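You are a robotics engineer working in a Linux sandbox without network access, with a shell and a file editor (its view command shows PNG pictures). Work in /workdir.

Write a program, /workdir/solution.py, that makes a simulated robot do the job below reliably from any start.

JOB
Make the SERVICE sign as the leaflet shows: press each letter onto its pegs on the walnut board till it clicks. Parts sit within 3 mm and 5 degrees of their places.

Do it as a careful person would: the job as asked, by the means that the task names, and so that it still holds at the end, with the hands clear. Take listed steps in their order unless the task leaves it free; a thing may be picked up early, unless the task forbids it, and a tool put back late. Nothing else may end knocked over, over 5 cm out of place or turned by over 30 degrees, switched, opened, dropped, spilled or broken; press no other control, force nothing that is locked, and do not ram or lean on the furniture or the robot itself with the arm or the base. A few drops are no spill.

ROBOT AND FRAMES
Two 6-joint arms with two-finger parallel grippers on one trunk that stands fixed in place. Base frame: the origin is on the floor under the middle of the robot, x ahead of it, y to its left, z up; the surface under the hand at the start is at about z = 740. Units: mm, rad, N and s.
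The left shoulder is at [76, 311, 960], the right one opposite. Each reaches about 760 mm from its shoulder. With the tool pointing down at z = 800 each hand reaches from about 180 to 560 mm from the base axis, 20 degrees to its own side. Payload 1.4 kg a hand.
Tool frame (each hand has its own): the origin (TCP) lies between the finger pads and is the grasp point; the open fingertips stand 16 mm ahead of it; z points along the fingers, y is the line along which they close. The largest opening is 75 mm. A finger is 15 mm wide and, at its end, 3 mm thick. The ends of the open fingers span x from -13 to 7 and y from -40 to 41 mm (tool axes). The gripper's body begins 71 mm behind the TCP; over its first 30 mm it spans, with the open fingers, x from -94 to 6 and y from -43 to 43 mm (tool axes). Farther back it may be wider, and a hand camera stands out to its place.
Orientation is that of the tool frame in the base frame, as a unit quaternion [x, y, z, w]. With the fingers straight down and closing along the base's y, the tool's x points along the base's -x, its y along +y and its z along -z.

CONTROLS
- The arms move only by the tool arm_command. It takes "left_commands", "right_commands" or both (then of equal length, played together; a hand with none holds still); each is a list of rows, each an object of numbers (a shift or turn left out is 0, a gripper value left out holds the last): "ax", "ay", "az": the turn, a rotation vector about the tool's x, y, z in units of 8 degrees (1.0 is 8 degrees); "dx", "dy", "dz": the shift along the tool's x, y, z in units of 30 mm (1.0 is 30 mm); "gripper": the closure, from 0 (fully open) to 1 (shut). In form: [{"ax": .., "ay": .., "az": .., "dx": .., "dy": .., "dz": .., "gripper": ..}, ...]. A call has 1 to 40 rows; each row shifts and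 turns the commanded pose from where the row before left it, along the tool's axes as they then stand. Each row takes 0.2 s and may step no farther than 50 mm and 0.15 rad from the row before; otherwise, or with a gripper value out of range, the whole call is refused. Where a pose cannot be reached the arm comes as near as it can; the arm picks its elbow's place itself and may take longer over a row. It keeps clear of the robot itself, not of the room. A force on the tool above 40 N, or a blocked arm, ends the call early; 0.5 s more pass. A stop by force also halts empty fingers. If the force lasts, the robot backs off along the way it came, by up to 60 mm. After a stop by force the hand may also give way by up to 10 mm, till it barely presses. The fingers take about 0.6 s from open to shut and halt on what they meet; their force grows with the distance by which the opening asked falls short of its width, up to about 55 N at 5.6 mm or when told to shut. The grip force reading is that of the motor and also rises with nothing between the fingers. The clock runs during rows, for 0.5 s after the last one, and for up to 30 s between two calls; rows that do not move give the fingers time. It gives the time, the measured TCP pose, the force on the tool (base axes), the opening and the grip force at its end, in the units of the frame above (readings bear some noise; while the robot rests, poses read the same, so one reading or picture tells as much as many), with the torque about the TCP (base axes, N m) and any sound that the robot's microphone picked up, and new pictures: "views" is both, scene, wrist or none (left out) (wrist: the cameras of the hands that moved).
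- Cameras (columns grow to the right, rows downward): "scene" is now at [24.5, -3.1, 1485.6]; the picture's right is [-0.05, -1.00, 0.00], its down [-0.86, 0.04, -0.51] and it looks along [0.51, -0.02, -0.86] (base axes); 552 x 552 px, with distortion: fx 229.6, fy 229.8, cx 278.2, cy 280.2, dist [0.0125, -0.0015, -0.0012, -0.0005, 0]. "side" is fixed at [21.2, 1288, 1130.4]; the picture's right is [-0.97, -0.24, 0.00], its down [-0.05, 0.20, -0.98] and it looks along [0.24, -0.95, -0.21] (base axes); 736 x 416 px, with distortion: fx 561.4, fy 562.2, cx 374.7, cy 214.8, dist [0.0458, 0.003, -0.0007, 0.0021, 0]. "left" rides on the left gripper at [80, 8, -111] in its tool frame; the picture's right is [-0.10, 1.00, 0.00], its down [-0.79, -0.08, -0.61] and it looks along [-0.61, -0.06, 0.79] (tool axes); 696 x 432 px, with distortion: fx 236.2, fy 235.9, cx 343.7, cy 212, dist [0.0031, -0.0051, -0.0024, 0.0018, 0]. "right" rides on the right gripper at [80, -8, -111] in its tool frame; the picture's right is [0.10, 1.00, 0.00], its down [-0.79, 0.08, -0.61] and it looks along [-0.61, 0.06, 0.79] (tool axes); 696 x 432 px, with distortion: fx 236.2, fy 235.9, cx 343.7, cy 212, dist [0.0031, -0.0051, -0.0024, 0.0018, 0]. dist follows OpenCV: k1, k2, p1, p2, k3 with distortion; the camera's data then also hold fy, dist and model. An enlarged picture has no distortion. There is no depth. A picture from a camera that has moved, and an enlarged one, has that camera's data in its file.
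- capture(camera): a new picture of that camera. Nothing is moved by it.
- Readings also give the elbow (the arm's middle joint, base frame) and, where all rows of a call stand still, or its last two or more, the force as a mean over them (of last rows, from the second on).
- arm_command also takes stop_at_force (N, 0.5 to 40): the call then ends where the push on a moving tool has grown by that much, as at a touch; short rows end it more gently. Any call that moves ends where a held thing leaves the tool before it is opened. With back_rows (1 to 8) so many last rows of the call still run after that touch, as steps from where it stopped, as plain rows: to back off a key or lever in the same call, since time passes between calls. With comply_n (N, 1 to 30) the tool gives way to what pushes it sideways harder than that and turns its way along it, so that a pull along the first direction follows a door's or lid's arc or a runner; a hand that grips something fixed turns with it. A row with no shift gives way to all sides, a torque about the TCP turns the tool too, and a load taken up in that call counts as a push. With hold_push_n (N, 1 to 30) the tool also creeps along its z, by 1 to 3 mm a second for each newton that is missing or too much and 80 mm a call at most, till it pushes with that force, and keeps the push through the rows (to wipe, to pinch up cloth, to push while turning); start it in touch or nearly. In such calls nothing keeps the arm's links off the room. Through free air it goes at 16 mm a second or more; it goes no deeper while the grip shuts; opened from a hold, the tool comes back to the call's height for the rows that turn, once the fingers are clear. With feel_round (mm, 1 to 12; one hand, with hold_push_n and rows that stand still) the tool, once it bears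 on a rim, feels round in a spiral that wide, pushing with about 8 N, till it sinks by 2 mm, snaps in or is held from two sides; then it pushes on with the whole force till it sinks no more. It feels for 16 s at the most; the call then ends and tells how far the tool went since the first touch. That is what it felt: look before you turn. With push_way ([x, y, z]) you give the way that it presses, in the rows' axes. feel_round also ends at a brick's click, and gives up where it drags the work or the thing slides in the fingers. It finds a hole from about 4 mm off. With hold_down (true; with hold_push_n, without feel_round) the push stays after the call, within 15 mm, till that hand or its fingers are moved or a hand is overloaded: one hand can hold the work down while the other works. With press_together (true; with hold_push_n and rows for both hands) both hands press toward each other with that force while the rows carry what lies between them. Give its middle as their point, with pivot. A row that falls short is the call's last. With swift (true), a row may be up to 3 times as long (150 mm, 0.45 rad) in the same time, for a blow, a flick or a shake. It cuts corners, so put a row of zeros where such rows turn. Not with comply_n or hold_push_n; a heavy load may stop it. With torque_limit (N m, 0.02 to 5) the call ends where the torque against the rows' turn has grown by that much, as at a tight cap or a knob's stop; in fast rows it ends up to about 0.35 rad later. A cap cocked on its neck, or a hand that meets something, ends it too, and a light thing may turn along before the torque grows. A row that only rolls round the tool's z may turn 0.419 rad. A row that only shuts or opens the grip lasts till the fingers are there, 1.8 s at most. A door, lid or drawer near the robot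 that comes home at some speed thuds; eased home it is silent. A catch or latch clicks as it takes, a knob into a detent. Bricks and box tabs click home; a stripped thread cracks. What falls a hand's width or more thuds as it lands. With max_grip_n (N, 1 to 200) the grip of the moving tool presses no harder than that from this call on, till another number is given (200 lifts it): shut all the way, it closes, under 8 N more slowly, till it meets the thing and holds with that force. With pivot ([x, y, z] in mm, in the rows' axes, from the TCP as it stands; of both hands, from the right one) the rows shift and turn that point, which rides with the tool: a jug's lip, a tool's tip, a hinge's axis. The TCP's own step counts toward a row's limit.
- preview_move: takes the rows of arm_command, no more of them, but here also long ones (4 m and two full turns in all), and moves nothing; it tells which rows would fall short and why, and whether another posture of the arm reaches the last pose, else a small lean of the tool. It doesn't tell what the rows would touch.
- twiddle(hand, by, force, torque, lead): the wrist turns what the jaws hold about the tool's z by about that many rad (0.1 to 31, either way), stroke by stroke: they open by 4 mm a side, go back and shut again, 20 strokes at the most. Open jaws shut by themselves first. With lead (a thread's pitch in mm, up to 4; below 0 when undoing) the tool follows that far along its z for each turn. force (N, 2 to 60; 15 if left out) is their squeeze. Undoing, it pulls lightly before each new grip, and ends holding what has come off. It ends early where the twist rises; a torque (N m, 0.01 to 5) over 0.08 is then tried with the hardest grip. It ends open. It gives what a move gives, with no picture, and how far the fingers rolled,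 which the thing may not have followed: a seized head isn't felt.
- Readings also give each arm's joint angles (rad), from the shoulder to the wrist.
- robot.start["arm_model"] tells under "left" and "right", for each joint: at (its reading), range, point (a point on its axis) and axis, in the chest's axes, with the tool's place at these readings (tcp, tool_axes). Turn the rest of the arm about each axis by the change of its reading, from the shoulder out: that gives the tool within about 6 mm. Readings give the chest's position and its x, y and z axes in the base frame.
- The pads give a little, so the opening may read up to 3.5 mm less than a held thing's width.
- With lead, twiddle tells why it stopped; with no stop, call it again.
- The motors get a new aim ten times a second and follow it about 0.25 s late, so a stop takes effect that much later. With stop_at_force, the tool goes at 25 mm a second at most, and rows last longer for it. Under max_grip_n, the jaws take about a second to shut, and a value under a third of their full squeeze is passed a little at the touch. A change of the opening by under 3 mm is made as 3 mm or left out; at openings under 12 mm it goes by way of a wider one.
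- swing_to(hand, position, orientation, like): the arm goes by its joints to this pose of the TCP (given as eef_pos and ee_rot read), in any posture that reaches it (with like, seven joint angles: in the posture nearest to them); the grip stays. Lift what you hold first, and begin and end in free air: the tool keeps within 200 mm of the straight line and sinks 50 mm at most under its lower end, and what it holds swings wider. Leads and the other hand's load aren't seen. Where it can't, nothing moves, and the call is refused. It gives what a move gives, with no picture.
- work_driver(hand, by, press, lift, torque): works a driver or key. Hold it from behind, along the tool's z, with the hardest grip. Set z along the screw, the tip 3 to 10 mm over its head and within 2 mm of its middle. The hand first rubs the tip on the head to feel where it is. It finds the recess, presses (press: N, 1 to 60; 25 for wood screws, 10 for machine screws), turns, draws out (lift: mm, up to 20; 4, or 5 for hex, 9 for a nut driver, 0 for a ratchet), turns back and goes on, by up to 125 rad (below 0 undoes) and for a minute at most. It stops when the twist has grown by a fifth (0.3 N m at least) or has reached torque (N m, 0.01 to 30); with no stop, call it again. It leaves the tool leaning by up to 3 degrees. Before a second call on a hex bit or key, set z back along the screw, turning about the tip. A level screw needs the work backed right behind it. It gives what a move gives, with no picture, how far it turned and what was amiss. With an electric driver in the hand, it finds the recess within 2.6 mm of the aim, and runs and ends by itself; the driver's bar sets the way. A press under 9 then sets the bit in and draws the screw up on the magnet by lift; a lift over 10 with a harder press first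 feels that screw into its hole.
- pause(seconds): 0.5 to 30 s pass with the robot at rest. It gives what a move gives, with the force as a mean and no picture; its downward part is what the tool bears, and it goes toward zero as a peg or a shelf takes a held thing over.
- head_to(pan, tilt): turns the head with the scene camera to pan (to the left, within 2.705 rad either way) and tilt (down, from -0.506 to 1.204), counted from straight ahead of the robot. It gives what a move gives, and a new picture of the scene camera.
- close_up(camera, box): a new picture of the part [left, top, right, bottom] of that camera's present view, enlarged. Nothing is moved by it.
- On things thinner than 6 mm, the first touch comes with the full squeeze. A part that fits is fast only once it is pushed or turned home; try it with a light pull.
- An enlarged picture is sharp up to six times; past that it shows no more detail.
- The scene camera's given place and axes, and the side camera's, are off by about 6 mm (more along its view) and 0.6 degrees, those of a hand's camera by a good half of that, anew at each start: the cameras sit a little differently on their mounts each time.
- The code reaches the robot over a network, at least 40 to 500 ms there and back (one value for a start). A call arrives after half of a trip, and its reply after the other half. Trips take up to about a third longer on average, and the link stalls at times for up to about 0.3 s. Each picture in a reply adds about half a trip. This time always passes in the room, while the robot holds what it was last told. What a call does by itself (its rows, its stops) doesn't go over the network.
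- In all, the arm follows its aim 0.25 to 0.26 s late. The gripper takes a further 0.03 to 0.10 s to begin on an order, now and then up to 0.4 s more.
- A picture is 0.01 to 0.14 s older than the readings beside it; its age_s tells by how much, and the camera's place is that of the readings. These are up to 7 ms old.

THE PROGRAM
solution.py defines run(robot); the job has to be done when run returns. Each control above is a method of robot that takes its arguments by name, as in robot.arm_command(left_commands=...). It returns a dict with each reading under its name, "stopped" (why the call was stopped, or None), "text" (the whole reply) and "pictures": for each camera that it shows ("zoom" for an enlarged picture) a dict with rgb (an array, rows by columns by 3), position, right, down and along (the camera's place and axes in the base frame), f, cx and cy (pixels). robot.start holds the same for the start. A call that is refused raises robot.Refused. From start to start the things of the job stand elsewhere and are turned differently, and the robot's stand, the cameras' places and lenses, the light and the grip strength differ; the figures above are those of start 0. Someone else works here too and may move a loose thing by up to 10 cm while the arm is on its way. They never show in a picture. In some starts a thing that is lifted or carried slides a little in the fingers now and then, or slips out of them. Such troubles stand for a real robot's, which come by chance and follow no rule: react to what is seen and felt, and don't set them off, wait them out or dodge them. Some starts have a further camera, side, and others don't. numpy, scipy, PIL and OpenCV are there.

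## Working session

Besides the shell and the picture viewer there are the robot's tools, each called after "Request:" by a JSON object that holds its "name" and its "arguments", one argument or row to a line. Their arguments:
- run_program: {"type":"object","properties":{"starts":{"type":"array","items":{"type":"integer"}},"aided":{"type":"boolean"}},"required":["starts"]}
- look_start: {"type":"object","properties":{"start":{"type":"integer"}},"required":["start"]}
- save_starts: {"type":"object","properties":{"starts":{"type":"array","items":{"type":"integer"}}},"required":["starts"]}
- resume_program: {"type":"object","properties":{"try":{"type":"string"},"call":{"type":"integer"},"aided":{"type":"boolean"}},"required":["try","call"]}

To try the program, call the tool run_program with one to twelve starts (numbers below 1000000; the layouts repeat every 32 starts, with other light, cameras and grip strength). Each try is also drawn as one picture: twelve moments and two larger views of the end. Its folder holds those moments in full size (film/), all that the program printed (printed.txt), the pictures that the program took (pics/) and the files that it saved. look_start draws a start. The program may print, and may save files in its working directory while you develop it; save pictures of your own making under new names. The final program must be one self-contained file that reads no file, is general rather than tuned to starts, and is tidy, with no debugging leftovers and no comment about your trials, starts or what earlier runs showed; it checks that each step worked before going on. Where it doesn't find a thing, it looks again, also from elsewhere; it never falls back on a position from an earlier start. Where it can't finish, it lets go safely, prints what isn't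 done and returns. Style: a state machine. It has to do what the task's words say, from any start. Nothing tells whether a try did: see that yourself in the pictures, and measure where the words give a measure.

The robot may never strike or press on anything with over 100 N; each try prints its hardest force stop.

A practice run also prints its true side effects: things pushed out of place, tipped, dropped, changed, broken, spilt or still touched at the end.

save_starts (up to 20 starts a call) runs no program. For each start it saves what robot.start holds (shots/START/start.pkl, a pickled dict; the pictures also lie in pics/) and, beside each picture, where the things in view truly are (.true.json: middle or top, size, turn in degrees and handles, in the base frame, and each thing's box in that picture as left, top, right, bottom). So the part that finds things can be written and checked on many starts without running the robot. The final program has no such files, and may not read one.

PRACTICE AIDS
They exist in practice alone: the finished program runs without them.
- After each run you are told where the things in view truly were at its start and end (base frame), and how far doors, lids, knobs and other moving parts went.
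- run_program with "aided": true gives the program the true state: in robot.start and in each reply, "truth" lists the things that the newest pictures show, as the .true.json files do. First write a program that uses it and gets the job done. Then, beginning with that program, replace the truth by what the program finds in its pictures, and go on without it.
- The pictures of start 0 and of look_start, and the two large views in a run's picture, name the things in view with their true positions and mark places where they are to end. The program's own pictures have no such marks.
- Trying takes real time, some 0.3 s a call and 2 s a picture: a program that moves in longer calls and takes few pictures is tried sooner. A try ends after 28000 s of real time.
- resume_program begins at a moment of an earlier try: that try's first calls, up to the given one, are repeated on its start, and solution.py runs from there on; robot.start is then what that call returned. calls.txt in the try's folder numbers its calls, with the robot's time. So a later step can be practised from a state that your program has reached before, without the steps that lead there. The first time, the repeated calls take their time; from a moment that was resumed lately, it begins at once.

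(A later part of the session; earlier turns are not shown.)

View /tmp/v.png

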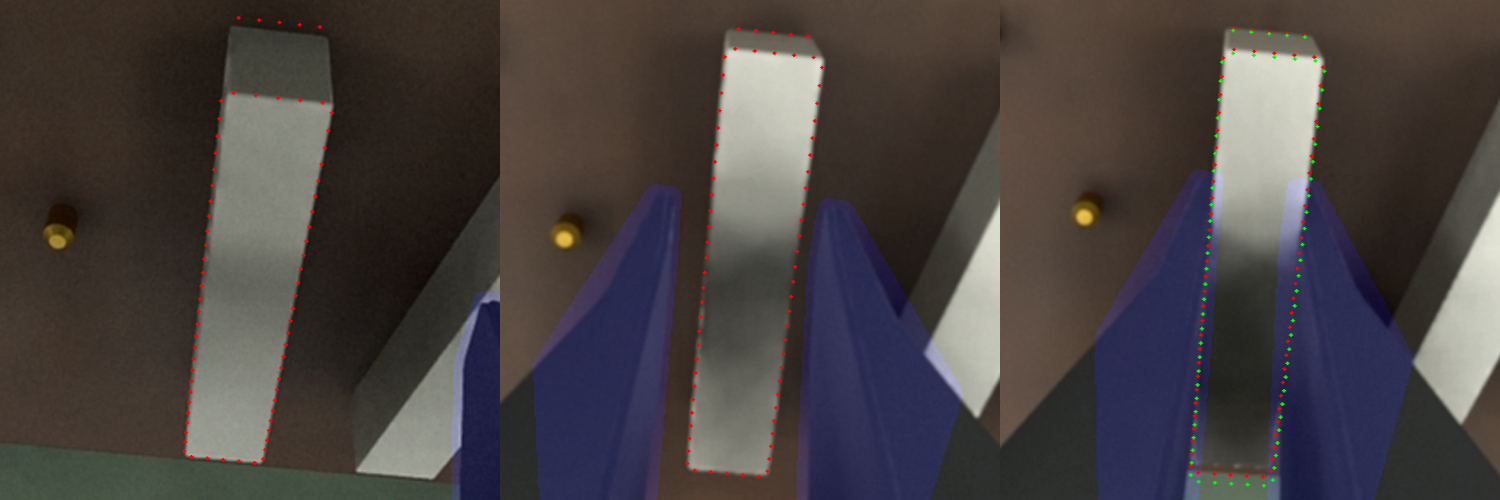

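```bash
cd /workdir; ls; wc -l src/*; cat dev/build.sh; cat src/p1*
```

```text
__pycache__
ba0.pkl
d0
data0.pkl
dev
fits0.pkl
pics
runs
shapeV.pkl
shape_out.pkl
shots
solution.py
src
src_023
src_028
src_032
src_038
src_040
src_043
start0
view
   111 src/p1_geom.py
   154 src/p2_parts.py
    48 src/p3_kin.py
   162 src/p4_view.py
   392 src/p5_find.py
   236 src/p6_arm.py
   383 src/p7_plan.py
   609 src/p8_job.py
  2095 total
#!/bin/sh
cd /workdir; cat src/p*.py "$@" > solution.py; python3 -m py_compile solution.py && wc -l solution.py
"""Make the SERVICE sign: press the seven letters onto their pegs, from left to right.

The head camera maps the table. Each letter is then measured with a hand camera, gripped, carried
over its pegs, lined up with the board in one picture, pressed home and inspected. A letter that
no arm can take straight to its place is set down in between; one that lies on its side is
turned over first. Lengths are in mm and angles in rad, unless they pass through radians().
"""
from collections import Counter
from copy import copy
from dataclasses import dataclass, replace
from functools import cached_property
from itertools import islice, product

import cv2
import numpy as np
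from numpy import radians
from scipy.ndimage import gaussian_filter1d
from scipy.spatial.transform import Rotation

TABLE_Z = 740.0
UP = np.array([0.0, 0.0, 1.0])
DOWN = np.diag([-1.0, 1.0, -1.0])  # a tool that points down, with its camera towards the robot
SIDES = {'left': 1, 'right': -1}


class Setback(Exception):
    """A step did not work out as it should."""


# ---------------------------------------------------------------- rigid motions

def pose(rotation=np.eye(3), position=(0, 0, 0)):
    rotation, position = np.asarray(rotation), np.asarray(position)
    out = np.zeros(np.broadcast_shapes(rotation.shape[:-2], position.shape[:-1]) + (4, 4))
    out[..., :3, :3], out[..., :3, 3], out[..., 3, 3] = rotation, position, 1
    return out


def shift(x=0, y=0, z=0):
    return pose(position=(x, y, z))


def raised(frame, height, way=UP):
    return shift(*way * height / way[2]) @ frame


def about(axis, angle):
    """Rotation matrices about the x, y or z axis (0, 1, 2)."""
    i, j = (axis + 1) % 3, (axis + 2) % 3
    out = np.zeros(np.shape(angle) + (3, 3))
    out[..., axis, axis] = 1
    out[..., i, i] = out[..., j, j] = np.cos(angle)
    out[..., j, i], out[..., i, j] = np.sin(angle), -np.sin(angle)
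    return out


def turn(vector):
    return cv2.Rodrigues(np.asarray(vector, float))[0]


def turn_vector(rotation):
    return Rotation.from_matrix(rotation).as_rotvec()


def inverse(frame):
    back = np.swapaxes(frame[..., :3, :3], -1, -2)
    return pose(back, -(back @ frame[..., :3, 3:])[..., 0])


def apply(frame, points):
    return points @ np.swapaxes(frame[..., :3, :3], -1, -2) + frame[..., None, :3, 3]


def nudge(frame, step):
    """The frame moved by a shift and a turn, both in its own axes."""
    return frame @ pose(turn(step[3:]), step[:3])


def offset(frame, other):
    """The step for which nudge(frame, step) is the other frame."""
    between = inverse(frame) @ other
    return np.r_[between[:3, 3], turn_vector(between[:3, :3])]


def distance(frame, other):
    step = offset(frame, other)
    return np.linalg.norm(step[:3]), np.linalg.norm(step[3:])


def yaw_of(frame):
    return np.arctan2(frame[1, 0] - frame[0, 1], frame[0, 0] + frame[1, 1])


def tilt_of(frame):
    return np.arccos(np.clip(frame[2, 2], -1, 1))


def level(frame, height):
    return pose(about(2, yaw_of(frame)), (frame[0, 3], frame[1, 3], height))


def unit(vectors):
    return vectors / np.maximum(np.linalg.norm(vectors, axis=-1, keepdims=True), 1e-9)


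def lattice(xs, ys):
    """Points of the plane z = 0, in rows of equal y."""
    x, y = np.meshgrid(xs, ys)
    return np.stack([x, y, np.zeros_like(x)], -1)
```

```bash
cd /workdir; cat src/p2* src/p3*
```

```text
# ---------------------------------------------------------------- the parts

def arc(centre, radii, first, last, facets):
    angles = radians(np.linspace(first, last, facets + 1))
    return np.c_[np.cos(angles), np.sin(angles)] * radii + centre


def stroke(middle, width=14):
    """Outline of a pen stroke along a middle line."""
    steps = unit(np.diff(middle, axis=0))
    along = unit(np.vstack([steps[0], steps[:-1] + steps[1:], steps[-1]]))
    side = np.c_[along[:, 1], -along[:, 0]] * width / 2
    return np.vstack([middle + side, (middle - side)[::-1]])


def edge_samples(ring, spacing):
    """Points, tangents and outward normals along an anticlockwise ring."""
    points, tangents = [], []
    ring = np.c_[ring, np.zeros(len(ring))]
    for a, b in zip(ring, np.roll(ring, -1, 0)):
        length = np.linalg.norm(b - a)
        count = max(1, int(length / spacing))
        points.append(a + np.outer((np.arange(count) + 0.5) / count, b - a))
        tangents.append(np.tile((b - a) / length, (count, 1)))
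    points, tangents = np.vstack(points), np.vstack(tangents)
    return points, tangents, np.cross(tangents, UP)


BRIGHT, WALNUT, BRASS, DARK, ANY = range(5)  # the channels of a picture; ANY is a change of light or colour


@dataclass
class Edges:
    """Points on a thing's edges; across each, one picture channel falls from inside to outside."""
    points: np.ndarray
    tangents: np.ndarray
    normals: np.ndarray
    channels: np.ndarray

    @staticmethod
    def of(points, tangents, normals, channel):
        return Edges(points, tangents, normals, np.full(len(points), channel))

    @staticmethod
    def join(parts):
        return Edges(*(np.concatenate(field) for field in zip(*(vars(p).values() for p in parts))))

    def __getitem__(self, keep):
        return Edges(*(field[keep] for field in vars(self).values()))

    def moved(self, frame):
        back = frame[:3, :3].T
        return Edges(apply(frame, self.points), self.tangents @ back, self.normals @ back, self.channels)

    def falls(self, drops):
        """Each point's own channel out of these drops of all channels across the points."""
        change = np.maximum(np.abs(drops[..., [BRIGHT]]), np.abs(drops[..., [WALNUT]]))
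        return np.concatenate([drops, change], -1)[np.arange(len(drops)), ..., self.channels]


class Shape:
    """A letter as a prism. Its frame is in the middle of its face, x along the text, z out of the face."""
    CELL, HALF = 0.25, 64

    def __init__(self, rings, thickness=19.0):
        rings = [np.array(ring, float) for ring in rings]
        self.thickness = thickness
        self.half = np.r_[np.abs(rings[0]).max(0), thickness / 2]
        self.rim = Edges.join([Edges.of(*edge_samples(ring, 2.5), BRIGHT) for ring in rings])
        self.corners = (np.array(list(np.ndindex(3, 3, 2))) - 1) * self.half * (1, 1, 2)
        self.mask = np.zeros((int(2 * self.HALF / self.CELL) + 1,) * 2, np.uint8)
        cv2.fillPoly(self.mask, [np.int32((ring + self.HALF) / self.CELL * 16) for ring in rings], 1, shift=4)
        rim, depths = self.rim, np.outer(np.arange(7) + 0.5, UP) * thickness / 7
        grid = lattice(np.arange(-30, 31, 2.5), np.arange(-35, 36, 2.5))
        self.solid = np.vstack([grid[self.covers(grid)] - depth for depth in depths])
        wires = [(rim.points, rim.tangents, rim.normals, UP),
                 (rim.points - thickness * UP, rim.tangents, rim.normals, -UP)]
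        for ring in (np.c_[ring, np.zeros(len(ring))] for ring in rings):
            walls = np.cross(unit(np.roll(ring, -1, 0) - ring), UP)
            wires += [(ring - depth, UP, walls, np.roll(walls, 1, 0)) for depth in depths]
        self.wires = np.hstack([np.broadcast_arrays(*wire) for wire in wires])  # points, tangents and two normals

    def covers(self, points):
        cell = np.clip(np.rint((points[..., :2] + self.HALF) / self.CELL).astype(int), 0, len(self.mask) - 1)
        return self.mask[cell[..., 1], cell[..., 0]] > 0

    def hides(self, points, eye):
        """Whether the prism stands between these points and the eye, all in its frame."""
        passes = points + np.arange(1.5, 80, 2)[:, None, None] * unit(eye - points)
        return (self.covers(passes) & (np.abs(passes[..., 2] + self.half[2]) < self.half[2])).any(0)

    def edges(self, eye):
        """The rim of the face and the foot of the walls that the eye sees; not those of a mere sliver of wall."""
        foot = self.rim.moved(shift(z=-self.thickness))
        facing = (unit(eye - foot.points) * foot.normals).sum(1)
        foot, rim = foot[facing > 0.11], self.rim[np.abs(facing - 0.06) > 0.05]
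        return Edges.join([rim, foot[~self.hides(foot.points + 0.4 * foot.normals, eye)]])

    def outline(self, eye):
        """All edges that the eye sees, from whatever side, with no guess at which way the light falls."""
        points, tangents, *normals = self.wires
        facing, outward = (unit(eye - points) * normals).sum(-1), unit(sum(normals))
        sharp = (facing.min(0) > 0.15) & ((normals[0] * normals[1]).sum(1) < 0.8)
        shown = ((facing.prod(0) < 0) | sharp) & ~self.hides(points + 0.5 * outward, eye)
        return Edges.of(points, tangents, outward, ANY)[shown]


S_HALF = arc((0, 14.5), (17, 14.5), 20, 270, 14)
C_HALF = arc((0, 12), (17.5, 17), 15, 180, 8)
S_RINGS = [stroke(np.vstack([S_HALF, -S_HALF[-2::-1]]))]
R_RINGS = [[(-24.5, -36), (-10.5, -36), (-10.5, -10), (-3.7, -10), (9, -36), (24.5, -36), (10.9, -8), (20, 1.5),
            (22.9, 13), (20, 24.5), (12, 33), (1.5, 36), (-24.5, 36)],
           [(-10.5, 4), (-10.5, 22), *arc((-0.3, 13), (8.7, 9), 90, -90, 6)]]
SHAPES = {
    'S': Shape(S_RINGS),
    'E': Shape([[(-22, -36), (22, -36), (22, -22), (-8, -22), (-8, -7), (18, -7), (18, 7), (-8, 7), (-8, 22),
                 (22, 22), (22, 36), (-22, 36)]]),
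    'R': Shape(R_RINGS),
    'V': Shape([[(-8.5, -36), (8.5, -36), (27, 36), (12.5, 36), (0, -11.5), (-12.5, 36), (-27, 36)]]),
    'I': Shape([[(-7, -36), (7, -36), (7, 36), (-7, 36)]]),
    'C': Shape([stroke(np.vstack([C_HALF, C_HALF[::-1] * (1, -1)]))]),
    'F': Shape([[(-22, -36), (-8, -36), (-8, -7), (18, -7), (18, 7), (-8, 7), (-8, 22), (22, 22), (22, 36),
                 (-22, 36)]]),
    'L': Shape([[(-21, -36), (21, -36), (21, -22), (-7, -22), (-7, 36), (-21, 36)]]),
    'lying I': Shape([[(-9.5, -36), (9.5, -36), (9.5, 36), (-9.5, 36)]], 14.0),
    'back of S': Shape([np.array(ring)[::-1] * (-1, 1) for ring in S_RINGS]),
    'back of R': Shape([np.array(ring)[::-1] * (-1, 1) for ring in R_RINGS]),
}
SYMMETRIC = ('S', 'I')  # these look and fit the same after half a turn

# The board's frame is in the middle of its top, x along the text. Each place: letter, its middle, its pegs.
BOARD_HALF = np.array([234.7, 59.75, 10.35])
BOARD_Z = TABLE_Z + 2 * BOARD_HALF[2]
SEAT_HEIGHT = 20.3  # of the face of a letter that is home; one that only rests on its pegs is CATCH higher
CATCH = 1.2
PLACES = [
    ('S', -177.3, [(-177.3, 29), (-177.3, -29)]),
    ('E', -114.2, [(-129.2, 29), (-102.2, -29)]),
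    ('R', -50.75, [(-68.25, 27), (-68.25, -26)]),
    ('V', 17.55, [(0.3, 26), (34.8, 26)]),
    ('I', 68.5, [(68.5, 20), (68.5, -20)]),
    ('C', 117.0, [(99.5, 0), (117.0, -29)]),
    ('E', 179.15, [(164.15, 29), (191.15, -29)]),
]
WORD = [place[0] for place in PLACES]
PEG_HEIGHT = 8.0
PEG_RINGS = np.array([(2.4, 6.15), (1.7, 7.4)])  # radius and height at the foot and the top of a peg's cap
BOARD_BOXES = [((0, 0, -BOARD_HALF[2]), BOARD_HALF),  # middles and half sizes: the board, its clamps, its pegs
               *(((end * (BOARD_HALF[0] + 12), 0, 0), (24, 22, 9)) for end in (-1, 1)),
               *(((x, y, 0), (2.4, 2.4, PEG_HEIGHT)) for place in PLACES for x, y in place[2])]
LEAFLET_HALF, LEAFLET_LEAN = np.array([30.0, 215.0, 155.0]), radians(30)
STAND = (shift(42, 0, 826), np.array([127.0, 444.0, 35.0]))  # the robot's own base plate


# ---------------------------------------------------------------- arm geometry

class Kinematics:
    """Six joints: base yaw, shoulder, elbow, wrist pitch, wrist yaw and roll. All calls take arrays of poses."""

    def __init__(self, start, side):
        model = start['arm_model'][side]
        points = np.array(model['point']) + start['chest position']
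        at, ranges, mirror = np.array(model['at']), np.array(model['range']), -SIDES[side]
        self.base = np.r_[points[0, :2], points[1, 2]]
        self.shoulder = np.linalg.norm(points[1] - self.base)
        upper, fore = points[3] - points[1], points[4] - points[3]
        self.upper, self.fore = np.linalg.norm(upper), np.linalg.norm(fore)
        self.crook = at[3] - np.arccos(upper @ fore / self.upper / self.fore)
        axis = unit(np.array(model['axis'][5]))
        wrist = points[5] + axis * ((points[4] - points[5]) @ axis)
        self.link = np.linalg.norm(wrist - points[4])
        self.tool = np.array(model['tool_axes']) @ (np.array(model['tcp']) + start['chest position'] - wrist)
        self.limits = np.sort([mirror * ranges[0], ranges[1], ranges[3], ranges[4], ranges[5] - np.pi / 2, ranges[6]])

    def chain(self, q):
        """Elbow, wrist pitch joint, and the frame of the link after it."""
        swing = about(2, q[..., 0])
        link = swing @ about(1, q[..., 1:4].sum(-1))
        elbow = self.base + self.shoulder * swing[..., 0] + self.upper * (swing @ about(1, q[..., 1]))[..., 2]
        joint = elbow + self.fore * (swing @ about(1, q[..., 1] + q[..., 2] - self.crook))[..., 2]
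        return elbow, joint, pose(link, joint + self.link * link[..., 2])

    def forward(self, q):
        return self.chain(q)[2] @ pose(about(0, q[..., 4]) @ about(2, q[..., 5])) @ shift(*self.tool)

    def joints(self, tool):
        """Joint angles for tool poses, and how far the wrist stays inside the arm's full stretch."""
        wrist = tool[..., :3, 3] - tool[..., :3, :3] @ self.tool - self.base
        yaw = np.arctan2(wrist[..., 1], wrist[..., 0])
        local = about(2, -yaw) @ tool[..., :3, :3]
        pitch = np.arctan2(local[..., 0, 2], local[..., 2, 2]) % (2 * np.pi)
        out = np.hypot(wrist[..., 0], wrist[..., 1]) - self.shoulder - self.link * np.sin(pitch)
        up = wrist[..., 2] - self.link * np.cos(pitch)
        span = np.hypot(out, up)
        bend = np.arccos(np.clip((span ** 2 - self.upper ** 2 - self.fore ** 2) / (2 * self.upper * self.fore), -1, 1))
        shoulder = np.arctan2(out, up) - np.arctan2(self.fore * np.sin(bend), self.upper + self.fore * np.cos(bend))
        elbow = bend + self.crook
        q = np.stack([yaw, shoulder, elbow, pitch - shoulder - elbow, -np.arcsin(np.clip(local[..., 1, 2], -1, 1)),
                      np.arctan2(local[..., 1, 0], local[..., 1, 1])], -1)
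        return q, self.upper + self.fore - span
```

```bash
cd /workdir; cat src/p4* ; sed -n 1,200p src/p5*
```

```text
# ---------------------------------------------------------------- measuring in pictures

class View:
    """One picture with its camera."""

    def __init__(self, picture):
        self.rgb = np.asarray(picture['rgb'], np.float32)
        self.size = np.array(self.rgb.shape[1::-1])
        self.focal = np.array([picture['f'], picture.get('fy', picture['f'])])
        self.centre = np.array([picture['cx'], picture['cy']])
        self.lens = picture.get('dist', np.zeros(5))
        axes = np.array([picture['right'], picture['down'], picture['along']]).T
        self.pose = pose(Rotation.from_matrix(axes).as_matrix(), picture['position'])
        red, green, blue = cv2.GaussianBlur(self.rgb, (0, 0), 0.6).transpose(2, 0, 1)
        grey = self.rgb @ np.float32([0.5, 0.35, 0.15])
        self.channels = np.dstack([0.2 * np.sqrt(grey + 4), 2 * np.log((red + 6) / (green + 6)),
                                   (green - 1.2 * blue) / 60, -np.log(grey + 20)])
        self.hidden = np.zeros(grey.shape, np.float32)

    @cached_property
    def paleness(self):
        """From -1 to 1, how far each pixel has a letter's colour: redder than the mat, less red than the board."""
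        redness = cv2.GaussianBlur(self.channels[..., WALNUT], (0, 0), 1.0)
        mat = np.median(redness[redness < np.percentile(redness, 5) + 0.15])
        mat = mat if mat < -0.12 else -0.25
        return np.clip((0.25 - np.abs(redness - mat - 0.4)) / 0.07, -1, 1)

    def pixels(self, points):
        """Pixels of points that are given in the camera's frame."""
        x, y = np.moveaxis(points[..., :2] / np.maximum(points[..., 2:], 1), -1, 0)
        k1, k2, p1, p2, k3 = self.lens
        r = np.minimum(x * x + y * y, 4)
        gain = 1 + r * (k1 + r * (k2 + r * k3))
        bent = [x * gain + 2 * p1 * x * y + p2 * (r + 2 * x * x), y * gain + p1 * (r + 2 * y * y) + 2 * p2 * x * y]
        return np.stack(bent, -1) * self.focal + self.centre

    def margin(self, pixels):
        return np.minimum(pixels, self.size - 1 - pixels).min(-1)

    def sample(self, image, pixels):
        flat = np.float32(pixels).reshape(len(pixels), -1, 2)
        values = cv2.remap(image, flat, None, cv2.INTER_LINEAR, borderMode=cv2.BORDER_REPLICATE)
        return values.reshape(pixels.shape[:-1] + image.shape[2:])

    def hide(self, corners):
        """Ignore from now on what lies behind this convex body, given in the camera's frame."""
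        hull = cv2.convexHull(np.int32(self.pixels(corners)))
        cv2.fillConvexPoly(self.hidden, hull, 1)
        cv2.polylines(self.hidden, [hull], True, 1, 7)

    def without(self, letters):
        """A copy of the view in which these letters are ignored."""
        view = copy(self)
        view.hidden = self.hidden.copy()
        for letter in letters:
            view.hide(apply(inverse(self.pose) @ letter.frame, letter.shape.corners))
        return view

    def shows(self, pixels):
        return (self.margin(pixels) > 4) & (self.sample(self.hidden, pixels) < 0.5)

    def box(self, points, border):
        """The part of the picture that holds these points, for a close-up; None if they are out of view."""
        pixels = self.pixels(points)
        low, high = np.maximum(pixels.min(0) - border, 0), np.minimum(pixels.max(0) + border, self.size)
        return [int(v) for v in (*low, *high)] if (high - low).min() > 20 else None

    def project(self, frame, edges):
        """Pixels of the edge points of a thing at this frame, and their outward directions in the picture."""
        pixels = self.pixels(apply(frame, edges.points))
        along = unit(self.pixels(apply(frame, edges.points + 0.2 * edges.tangents)) - pixels)
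        across = along[:, ::-1] * (1, -1)
        outward = self.pixels(apply(frame, edges.points + 0.2 * edges.normals)) - pixels
        return pixels, across * np.sign((outward * across).sum(1, keepdims=True))

    def profiles(self, pixels, across, steps):
        """The channels at these steps across edges."""
        return self.sample(self.channels, pixels[..., None, :] + across[..., None, :] * steps[:, None])

    def seek(self, frame, edges, reach):
        """For each edge point: how many pixels outward the edge lies, and how strong it is (0 if not seen)."""
        pixels, across = self.project(frame, edges)
        along = across[:, ::-1] * (1, -1)
        steps = np.arange(-np.ceil(reach) - 3, np.ceil(reach) + 3.1, 0.5)
        profile = np.mean([self.profiles(pixels + k * along, across, steps) for k in (-1.2, 0, 1.2)], 0)
        fall = edges.falls(-2 * gaussian_filter1d(profile, 1.6, axis=1, order=1))
        rows = np.arange(len(fall))
        peak = 6 + np.argmax((fall * (1 - 0.3 * (steps / (reach + 1)) ** 2))[:, 6:-6], 1)
        before, top, after = (fall[rows, peak + k] for k in (-1, 0, 1))
        found = steps[peak] + 0.25 * np.clip((before - after) / np.minimum(before - 2 * top + after, -1e-9), -2, 2)
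        sound = (np.abs(found) < reach + 0.5) & (top > 0.015)
        return pixels, across, found, top * sound


@dataclass
class Fit:
    frame: np.ndarray
    information: np.ndarray
    share: float


def slide(view, frame, edges, steps, blur, count=1):
    """Of these small steps of the thing, those few that put most of its edges on edges in the picture."""
    edges = edges[view.shows(view.pixels(apply(frame, edges.points)))]
    if len(edges.points) < 12:
        return [frame]
    edges = edges[::1 + len(edges.points) // 150]
    pivot = shift(*edges.points.mean(0))
    frames = frame @ pivot @ pose(Rotation.from_rotvec(steps[:, 3:]).as_matrix(), steps[:, :3]) @ inverse(pivot)
    width = blur * view.focal[0] / np.maximum(apply(frame, edges.points)[:, 2], 50)
    across = view.project(frame, edges)[1] * np.maximum(width, 1)[:, None]
    scores = []
    for some in np.array_split(frames, 1 + len(frames) // 4000):
        pixels = view.pixels(apply(some, edges.points)).swapaxes(0, 1)
        sides = view.profiles(pixels, across[:, None], np.array([-1.0, 1.0]))
        falls = edges.falls(sides[..., 0, :] - sides[..., 1, :])
        scores.extend((np.clip(falls, -0.25, 0.5) * view.shows(pixels)).mean(0))
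    scores, best = np.array(scores), []
    for _ in range(count):
        best.append(scores.argmax())
        scores[np.linalg.norm((steps - steps[best[-1]]) * (1, 1, 1, 30, 30, 30), axis=1) < 2 * blur] = -1
    return frames[best]


def grid_steps(x=None, y=None, z=None, roll=None, pitch=None, yaw=None):
    """All combinations of steps; each range is given as (largest, spacing)."""
    axes = [np.arange(-r[0], r[0] + r[1] / 2, r[1]) if r else [0.0] for r in (x, y, z, roll, pitch, yaw)]
    return np.stack(np.meshgrid(*axes), -1).reshape(-1, 6)


def fit(view, frame, model, spread, reach=3.0, expected=None):
    """Refine the frame of a thing in the camera's frame by its edges.

    model gives the edges that show from an eye point; spread is how far the frame may plausibly be
    from the expected one, along and about its own axes; reach is how far off its edges may be, in mm.
    """
    expected = frame if expected is None else expected
    prior = np.diag(np.asarray(spread, float) ** -2)
    probes = np.diag([0.01] * 3 + [1e-4] * 3)
    information, share = np.zeros((6, 6)), 0.0
    for narrowing in (1, 0.6, 0.3, 0, 0):
        edges = model(inverse(frame)[:3, 3])
        edges = edges[view.shows(view.pixels(apply(frame, edges.points)))]
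        if len(edges.points) < 12:
            return Fit(frame, np.zeros((6, 6)), 0.0)
        scale = view.focal[0] / np.median(apply(frame, edges.points)[:, 2])
        grain = max(0.35, 0.13 * scale)
        span = max(4 * grain, narrowing * reach * scale)
        pixels, across, found, strength = view.seek(frame, edges, span)
        slopes = np.stack([((view.pixels(apply(nudge(frame, p), edges.points)) - pixels) * across).sum(1) / p.sum()
                           for p in probes], 1)
        trust = np.minimum(strength / 0.08, 1) ** 2 / grain ** 2 / max(1, len(found) / 30)
        pull, step = offset(frame, expected), np.zeros(6)
        for tolerance in np.linspace(span, max(0.2 * span, 2.5 * grain), 6):
            weights = trust / (1 + ((found - slopes @ step) / tolerance) ** 2) ** 2
            information = slopes.T @ (slopes * weights[:, None])
            step = np.linalg.solve(information + prior, slopes.T @ (weights * found) + prior @ pull)
        frame = nudge(frame, step)
        share = np.mean((strength > 0) & (np.abs(found - slopes @ step) < 2 * grain))
    return Fit(frame, information, share)


# ---------------------------------------------------------------- finding things

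AREA = (150, -720), (1000, 720)  # corners of the part of the room that is mapped
LYING, TUMBLED = (8, 8, 1.5, 0.01, 0.01, 0.2), (10, 10, 10, 0.3, 0.3, 0.3)  # how far off a guess at a letter may be


def seat(index):
    """Frame of a letter that is home, in the board's frame."""
    return shift(PLACES[index][1], 0, SEAT_HEIGHT)


def peg_edges(pegs, eye):
    """Points on the outlines of the pegs' bright caps as seen from the eye."""
    feet = np.c_[pegs, np.zeros(len(pegs))]
    ray = unit(feet + (0, 0, PEG_HEIGHT) - eye)[:, None]
    side = unit(np.cross(ray, UP))
    angles = radians(np.arange(15, 360, 30))[:, None]
    normals = np.cos(angles) * side + np.sin(angles) * np.cross(side, ray)
    rings = unit(normals * (1, 1, 0))[:, :, None] * PEG_RINGS[:, :1] + PEG_RINGS[:, 1:] * UP
    outermost = (rings * normals[:, :, None]).sum(-1).argmax(-1)
    points = np.take_along_axis(rings, outermost[..., None, None], 2)[:, :, 0] + feet[:, None]
    return Edges.of(*(part.reshape(-1, 3) for part in (points, np.cross(normals, ray), normals)), BRASS)


def board_model(filled):
    """The edges of the board, of the letters at the filled places and of the pegs at the others."""
    x, y = BOARD_HALF[:2]
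    points, tangents, normals = edge_samples(np.array([(-x, -y), (x, -y), (x, y), (-x, y)]), 4.0)
    rim = Edges.of(points, tangents, normals, WALNUT)[np.abs(points[:, 1]) > 28]
    pegs = np.array([peg for i, place in enumerate(PLACES) if i not in filled for peg in place[2]])

    def model(eye):
        facing = (unit(eye - rim.points) * rim.normals).sum(1)
        wall = rim[facing > 0.15]
        parts = [rim[facing < -0.02], Edges.of(wall.points, wall.tangents, wall.normals, BRIGHT)]
        edges = Edges.join(parts + [peg_edges(pegs, eye)] if len(pegs) else parts)
        for i in filled:
            back, shape = inverse(seat(i)), SHAPES[WORD[i]]
            edges = edges[~shape.hides(apply(back, edges.points), apply(back, eye[None])[0])]
        return Edges.join([edges] + [SHAPES[WORD[i]].rim.moved(seat(i)) for i in filled])
    return model


class Chart:
    """Pictures laid flat on a level plane: rows run along the base's y, columns along its x."""
    CELL = 2.0

    def __init__(self, views, low, high, height):
        self.low, self.height, self.views = np.array(low, float), height, views
        self.points = lattice(*(np.arange(a, b, self.CELL) for a, b in zip(low, high))) + (0, 0, height)
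        self.channels = np.zeros(self.points.shape[:2] + (4,), np.float32)
        self.source = np.zeros(self.points.shape[:2], int)
        best = np.zeros(self.points.shape[:2])
        for index, view in enumerate(views):
            local = apply(inverse(view.pose), self.points)
            pixels = view.pixels(local)
            quality = np.minimum(view.margin(pixels), 60) * view.focal[0] * (local[..., 2] > 20) * view.shows(pixels)
            better = quality > best
            self.channels[better] = view.sample(view.channels, pixels)[better]
            self.source[better], best[better] = index, quality[better]
        self.seen = best > 0

    def view_at(self, point):
        return self.views[self.source[self.cell(point)]]

    def cell(self, point):
        """Row and column of a point."""
        index = np.rint((np.asarray(point)[..., :2] - self.low) / self.CELL).astype(int)
        return tuple(np.moveaxis(np.clip(index[..., ::-1], 0, np.array(self.seen.shape) - 1), -1, 0))

    def patches(self, mask):
        """The base-frame points of each connected patch of a mask, largest first."""
        count, labels, stats, _ = cv2.connectedComponentsWithStats(np.uint8(mask & self.seen))
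        order = 1 + np.argsort(-stats[1:, cv2.CC_STAT_AREA])
        return [self.points[labels == i][:, :2] for i in order[:8]]

    def strokes(self):
        """How much each cell stands out as part of something bright and narrow, from 0 to 1."""
        light = -self.channels[..., DARK]
        light = np.where(self.seen, light, np.median(light[self.seen]))
        ground = cv2.morphologyEx(cv2.medianBlur(light, 5), cv2.MORPH_OPEN, disc(22 / self.CELL))
        return np.clip((light - cv2.blur(ground, (15, 15)) - 0.25) / 0.7, 0, 1) * self.seen

    def blobs(self):
        """The middles of the things that have a letter's colour and about its size, the plainest first."""
        pale = np.zeros(self.seen.shape, np.float32)
        for index, view in enumerate(self.views):
            mine = self.seen & (self.source == index)
            pale[mine] = view.sample(view.paleness, view.pixels(apply(inverse(view.pose), self.points)))[mine] > 0
        near, far = (cv2.GaussianBlur(pale, (0, 0), width / self.CELL) for width in (18, 50))
        peaks = (near == cv2.dilate(near, disc(12))) & (near - far > 0.08)
        return self.points[peaks][np.argsort((2 * far - near)[peaks])]


def disc(radius):
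    return cv2.getStructuringElement(cv2.MORPH_ELLIPSE, (2 * int(radius) + 1,) * 2)


def standardised(rows):
    return unit(rows - rows.mean(-1, keepdims=True))


class Stencils:
    """Every shape at every turn, to be laid over a chart."""
    HALF, PLAY = 25, 10

    def __init__(self):
        steps = np.arange(-self.HALF, self.HALF + 1) * Chart.CELL
        grid = lattice(steps, steps)
        self.inside = np.linalg.norm(grid, axis=-1) <= steps[-1]
        self.points = grid[self.inside]
        self.kinds, self.yaws = list(SHAPES), radians(np.arange(0, 360, 6))
        turned = grid @ about(2, self.yaws)[:, None]
        masks = [[cv2.GaussianBlur(np.float32(m), (0, 0), 0.8)[self.inside] for m in SHAPES[kind].covers(turned)]
                 for kind in self.kinds]
        self.masks = standardised(np.array(masks))

    def match(self, strokes, row, column):
        """Near this cell, the best (score, kind, yaw, row, column) of each kind, best first."""
        size = self.HALF + self.PLAY
        patch = cv2.getRectSubPix(strokes, (2 * size + 1,) * 2, (float(column), float(row)))
        windows = np.lib.stride_tricks.sliding_window_view(patch, self.inside.shape)[..., self.inside]
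        scores = self.masks @ standardised(windows.reshape(-1, len(self.points))).T
        found = []
        for kind, table in zip(self.kinds, scores):
            yaw, i, j = np.unravel_index(table.argmax(), (len(self.yaws),) + windows.shape[:2])
            found.append((table.max(), kind, self.yaws[yaw], row + i - self.PLAY, column + j - self.PLAY))
        return sorted(found, reverse=True)

    def likeness(self, view, frame, kind):
        """Correlation of the picture with the shape's face at this frame in the camera's frame."""
        pixels = view.pixels(apply(frame, self.points))
        shown = view.shows(pixels)
        light = view.sample(view.channels, pixels)[shown, BRIGHT]
        face = SHAPES[kind].covers(self.points)[shown]
        if face.sum() < 40:
            return 0.0
        top = np.median(light[face])
        return standardised(np.clip(light, 0.75 * top, top)) @ standardised(face * 1.0)


STENCILS = Stencils()


@dataclass(eq=False)
class Letter:
    kind: str
    frame: np.ndarray
    face_down: bool = False

    @property
    def shape(self):
        return SHAPES[self.kind]

    @property
    def name(self):
        return self.kind[-1]

    @property
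    def turned(self):
        return self.face_down or self.kind != self.name

    @property
    def tilted(self):
        return tilt_of(self.frame) > 0.3

    @property
    def standing(self):
        return tilt_of(self.frame) > 0.9

    @property
    def middle(self):
        return self.frame[:3, 3]

    @property
    def box(self):
        return self.frame @ shift(z=-self.shape.half[2]), self.shape.half

    @property
    def centre(self):
        return self.box[0][:3, 3]

    def passes_for(self, other):
        """Whether the other letter may be just the top of this one, seen from above."""
        return self.standing and other.kind == 'lying I' and np.linalg.norm(self.centre - other.centre) < 70


def find_letters(chart):
    """The letters that lie flat in a chart's plane, in the base frame."""
    strokes = np.float32(chart.strokes())
    density = cv2.GaussianBlur(strokes, (0, 0), 16 / chart.CELL)
    guesses, found, spacing = set(), [], 2 * STENCILS.PLAY - 3
    for row, column in spacing * np.argwhere(density[::spacing, ::spacing] > 0.1):
        matches = STENCILS.match(strokes, row, column)
        guesses.update(match[1:] for match in matches[:3] if match[0] > max(0.62, matches[0][0] - 0.12))
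    for kind, yaw, row, column in sorted(guesses):
        point = np.r_[chart.low + chart.CELL * np.array([column, row]), chart.height]
        view = chart.view_at(point)
        ray = point - view.pose[:3, 3]
        point = point + ray / ray[2] * (SHAPES[kind].thickness - 19)
```

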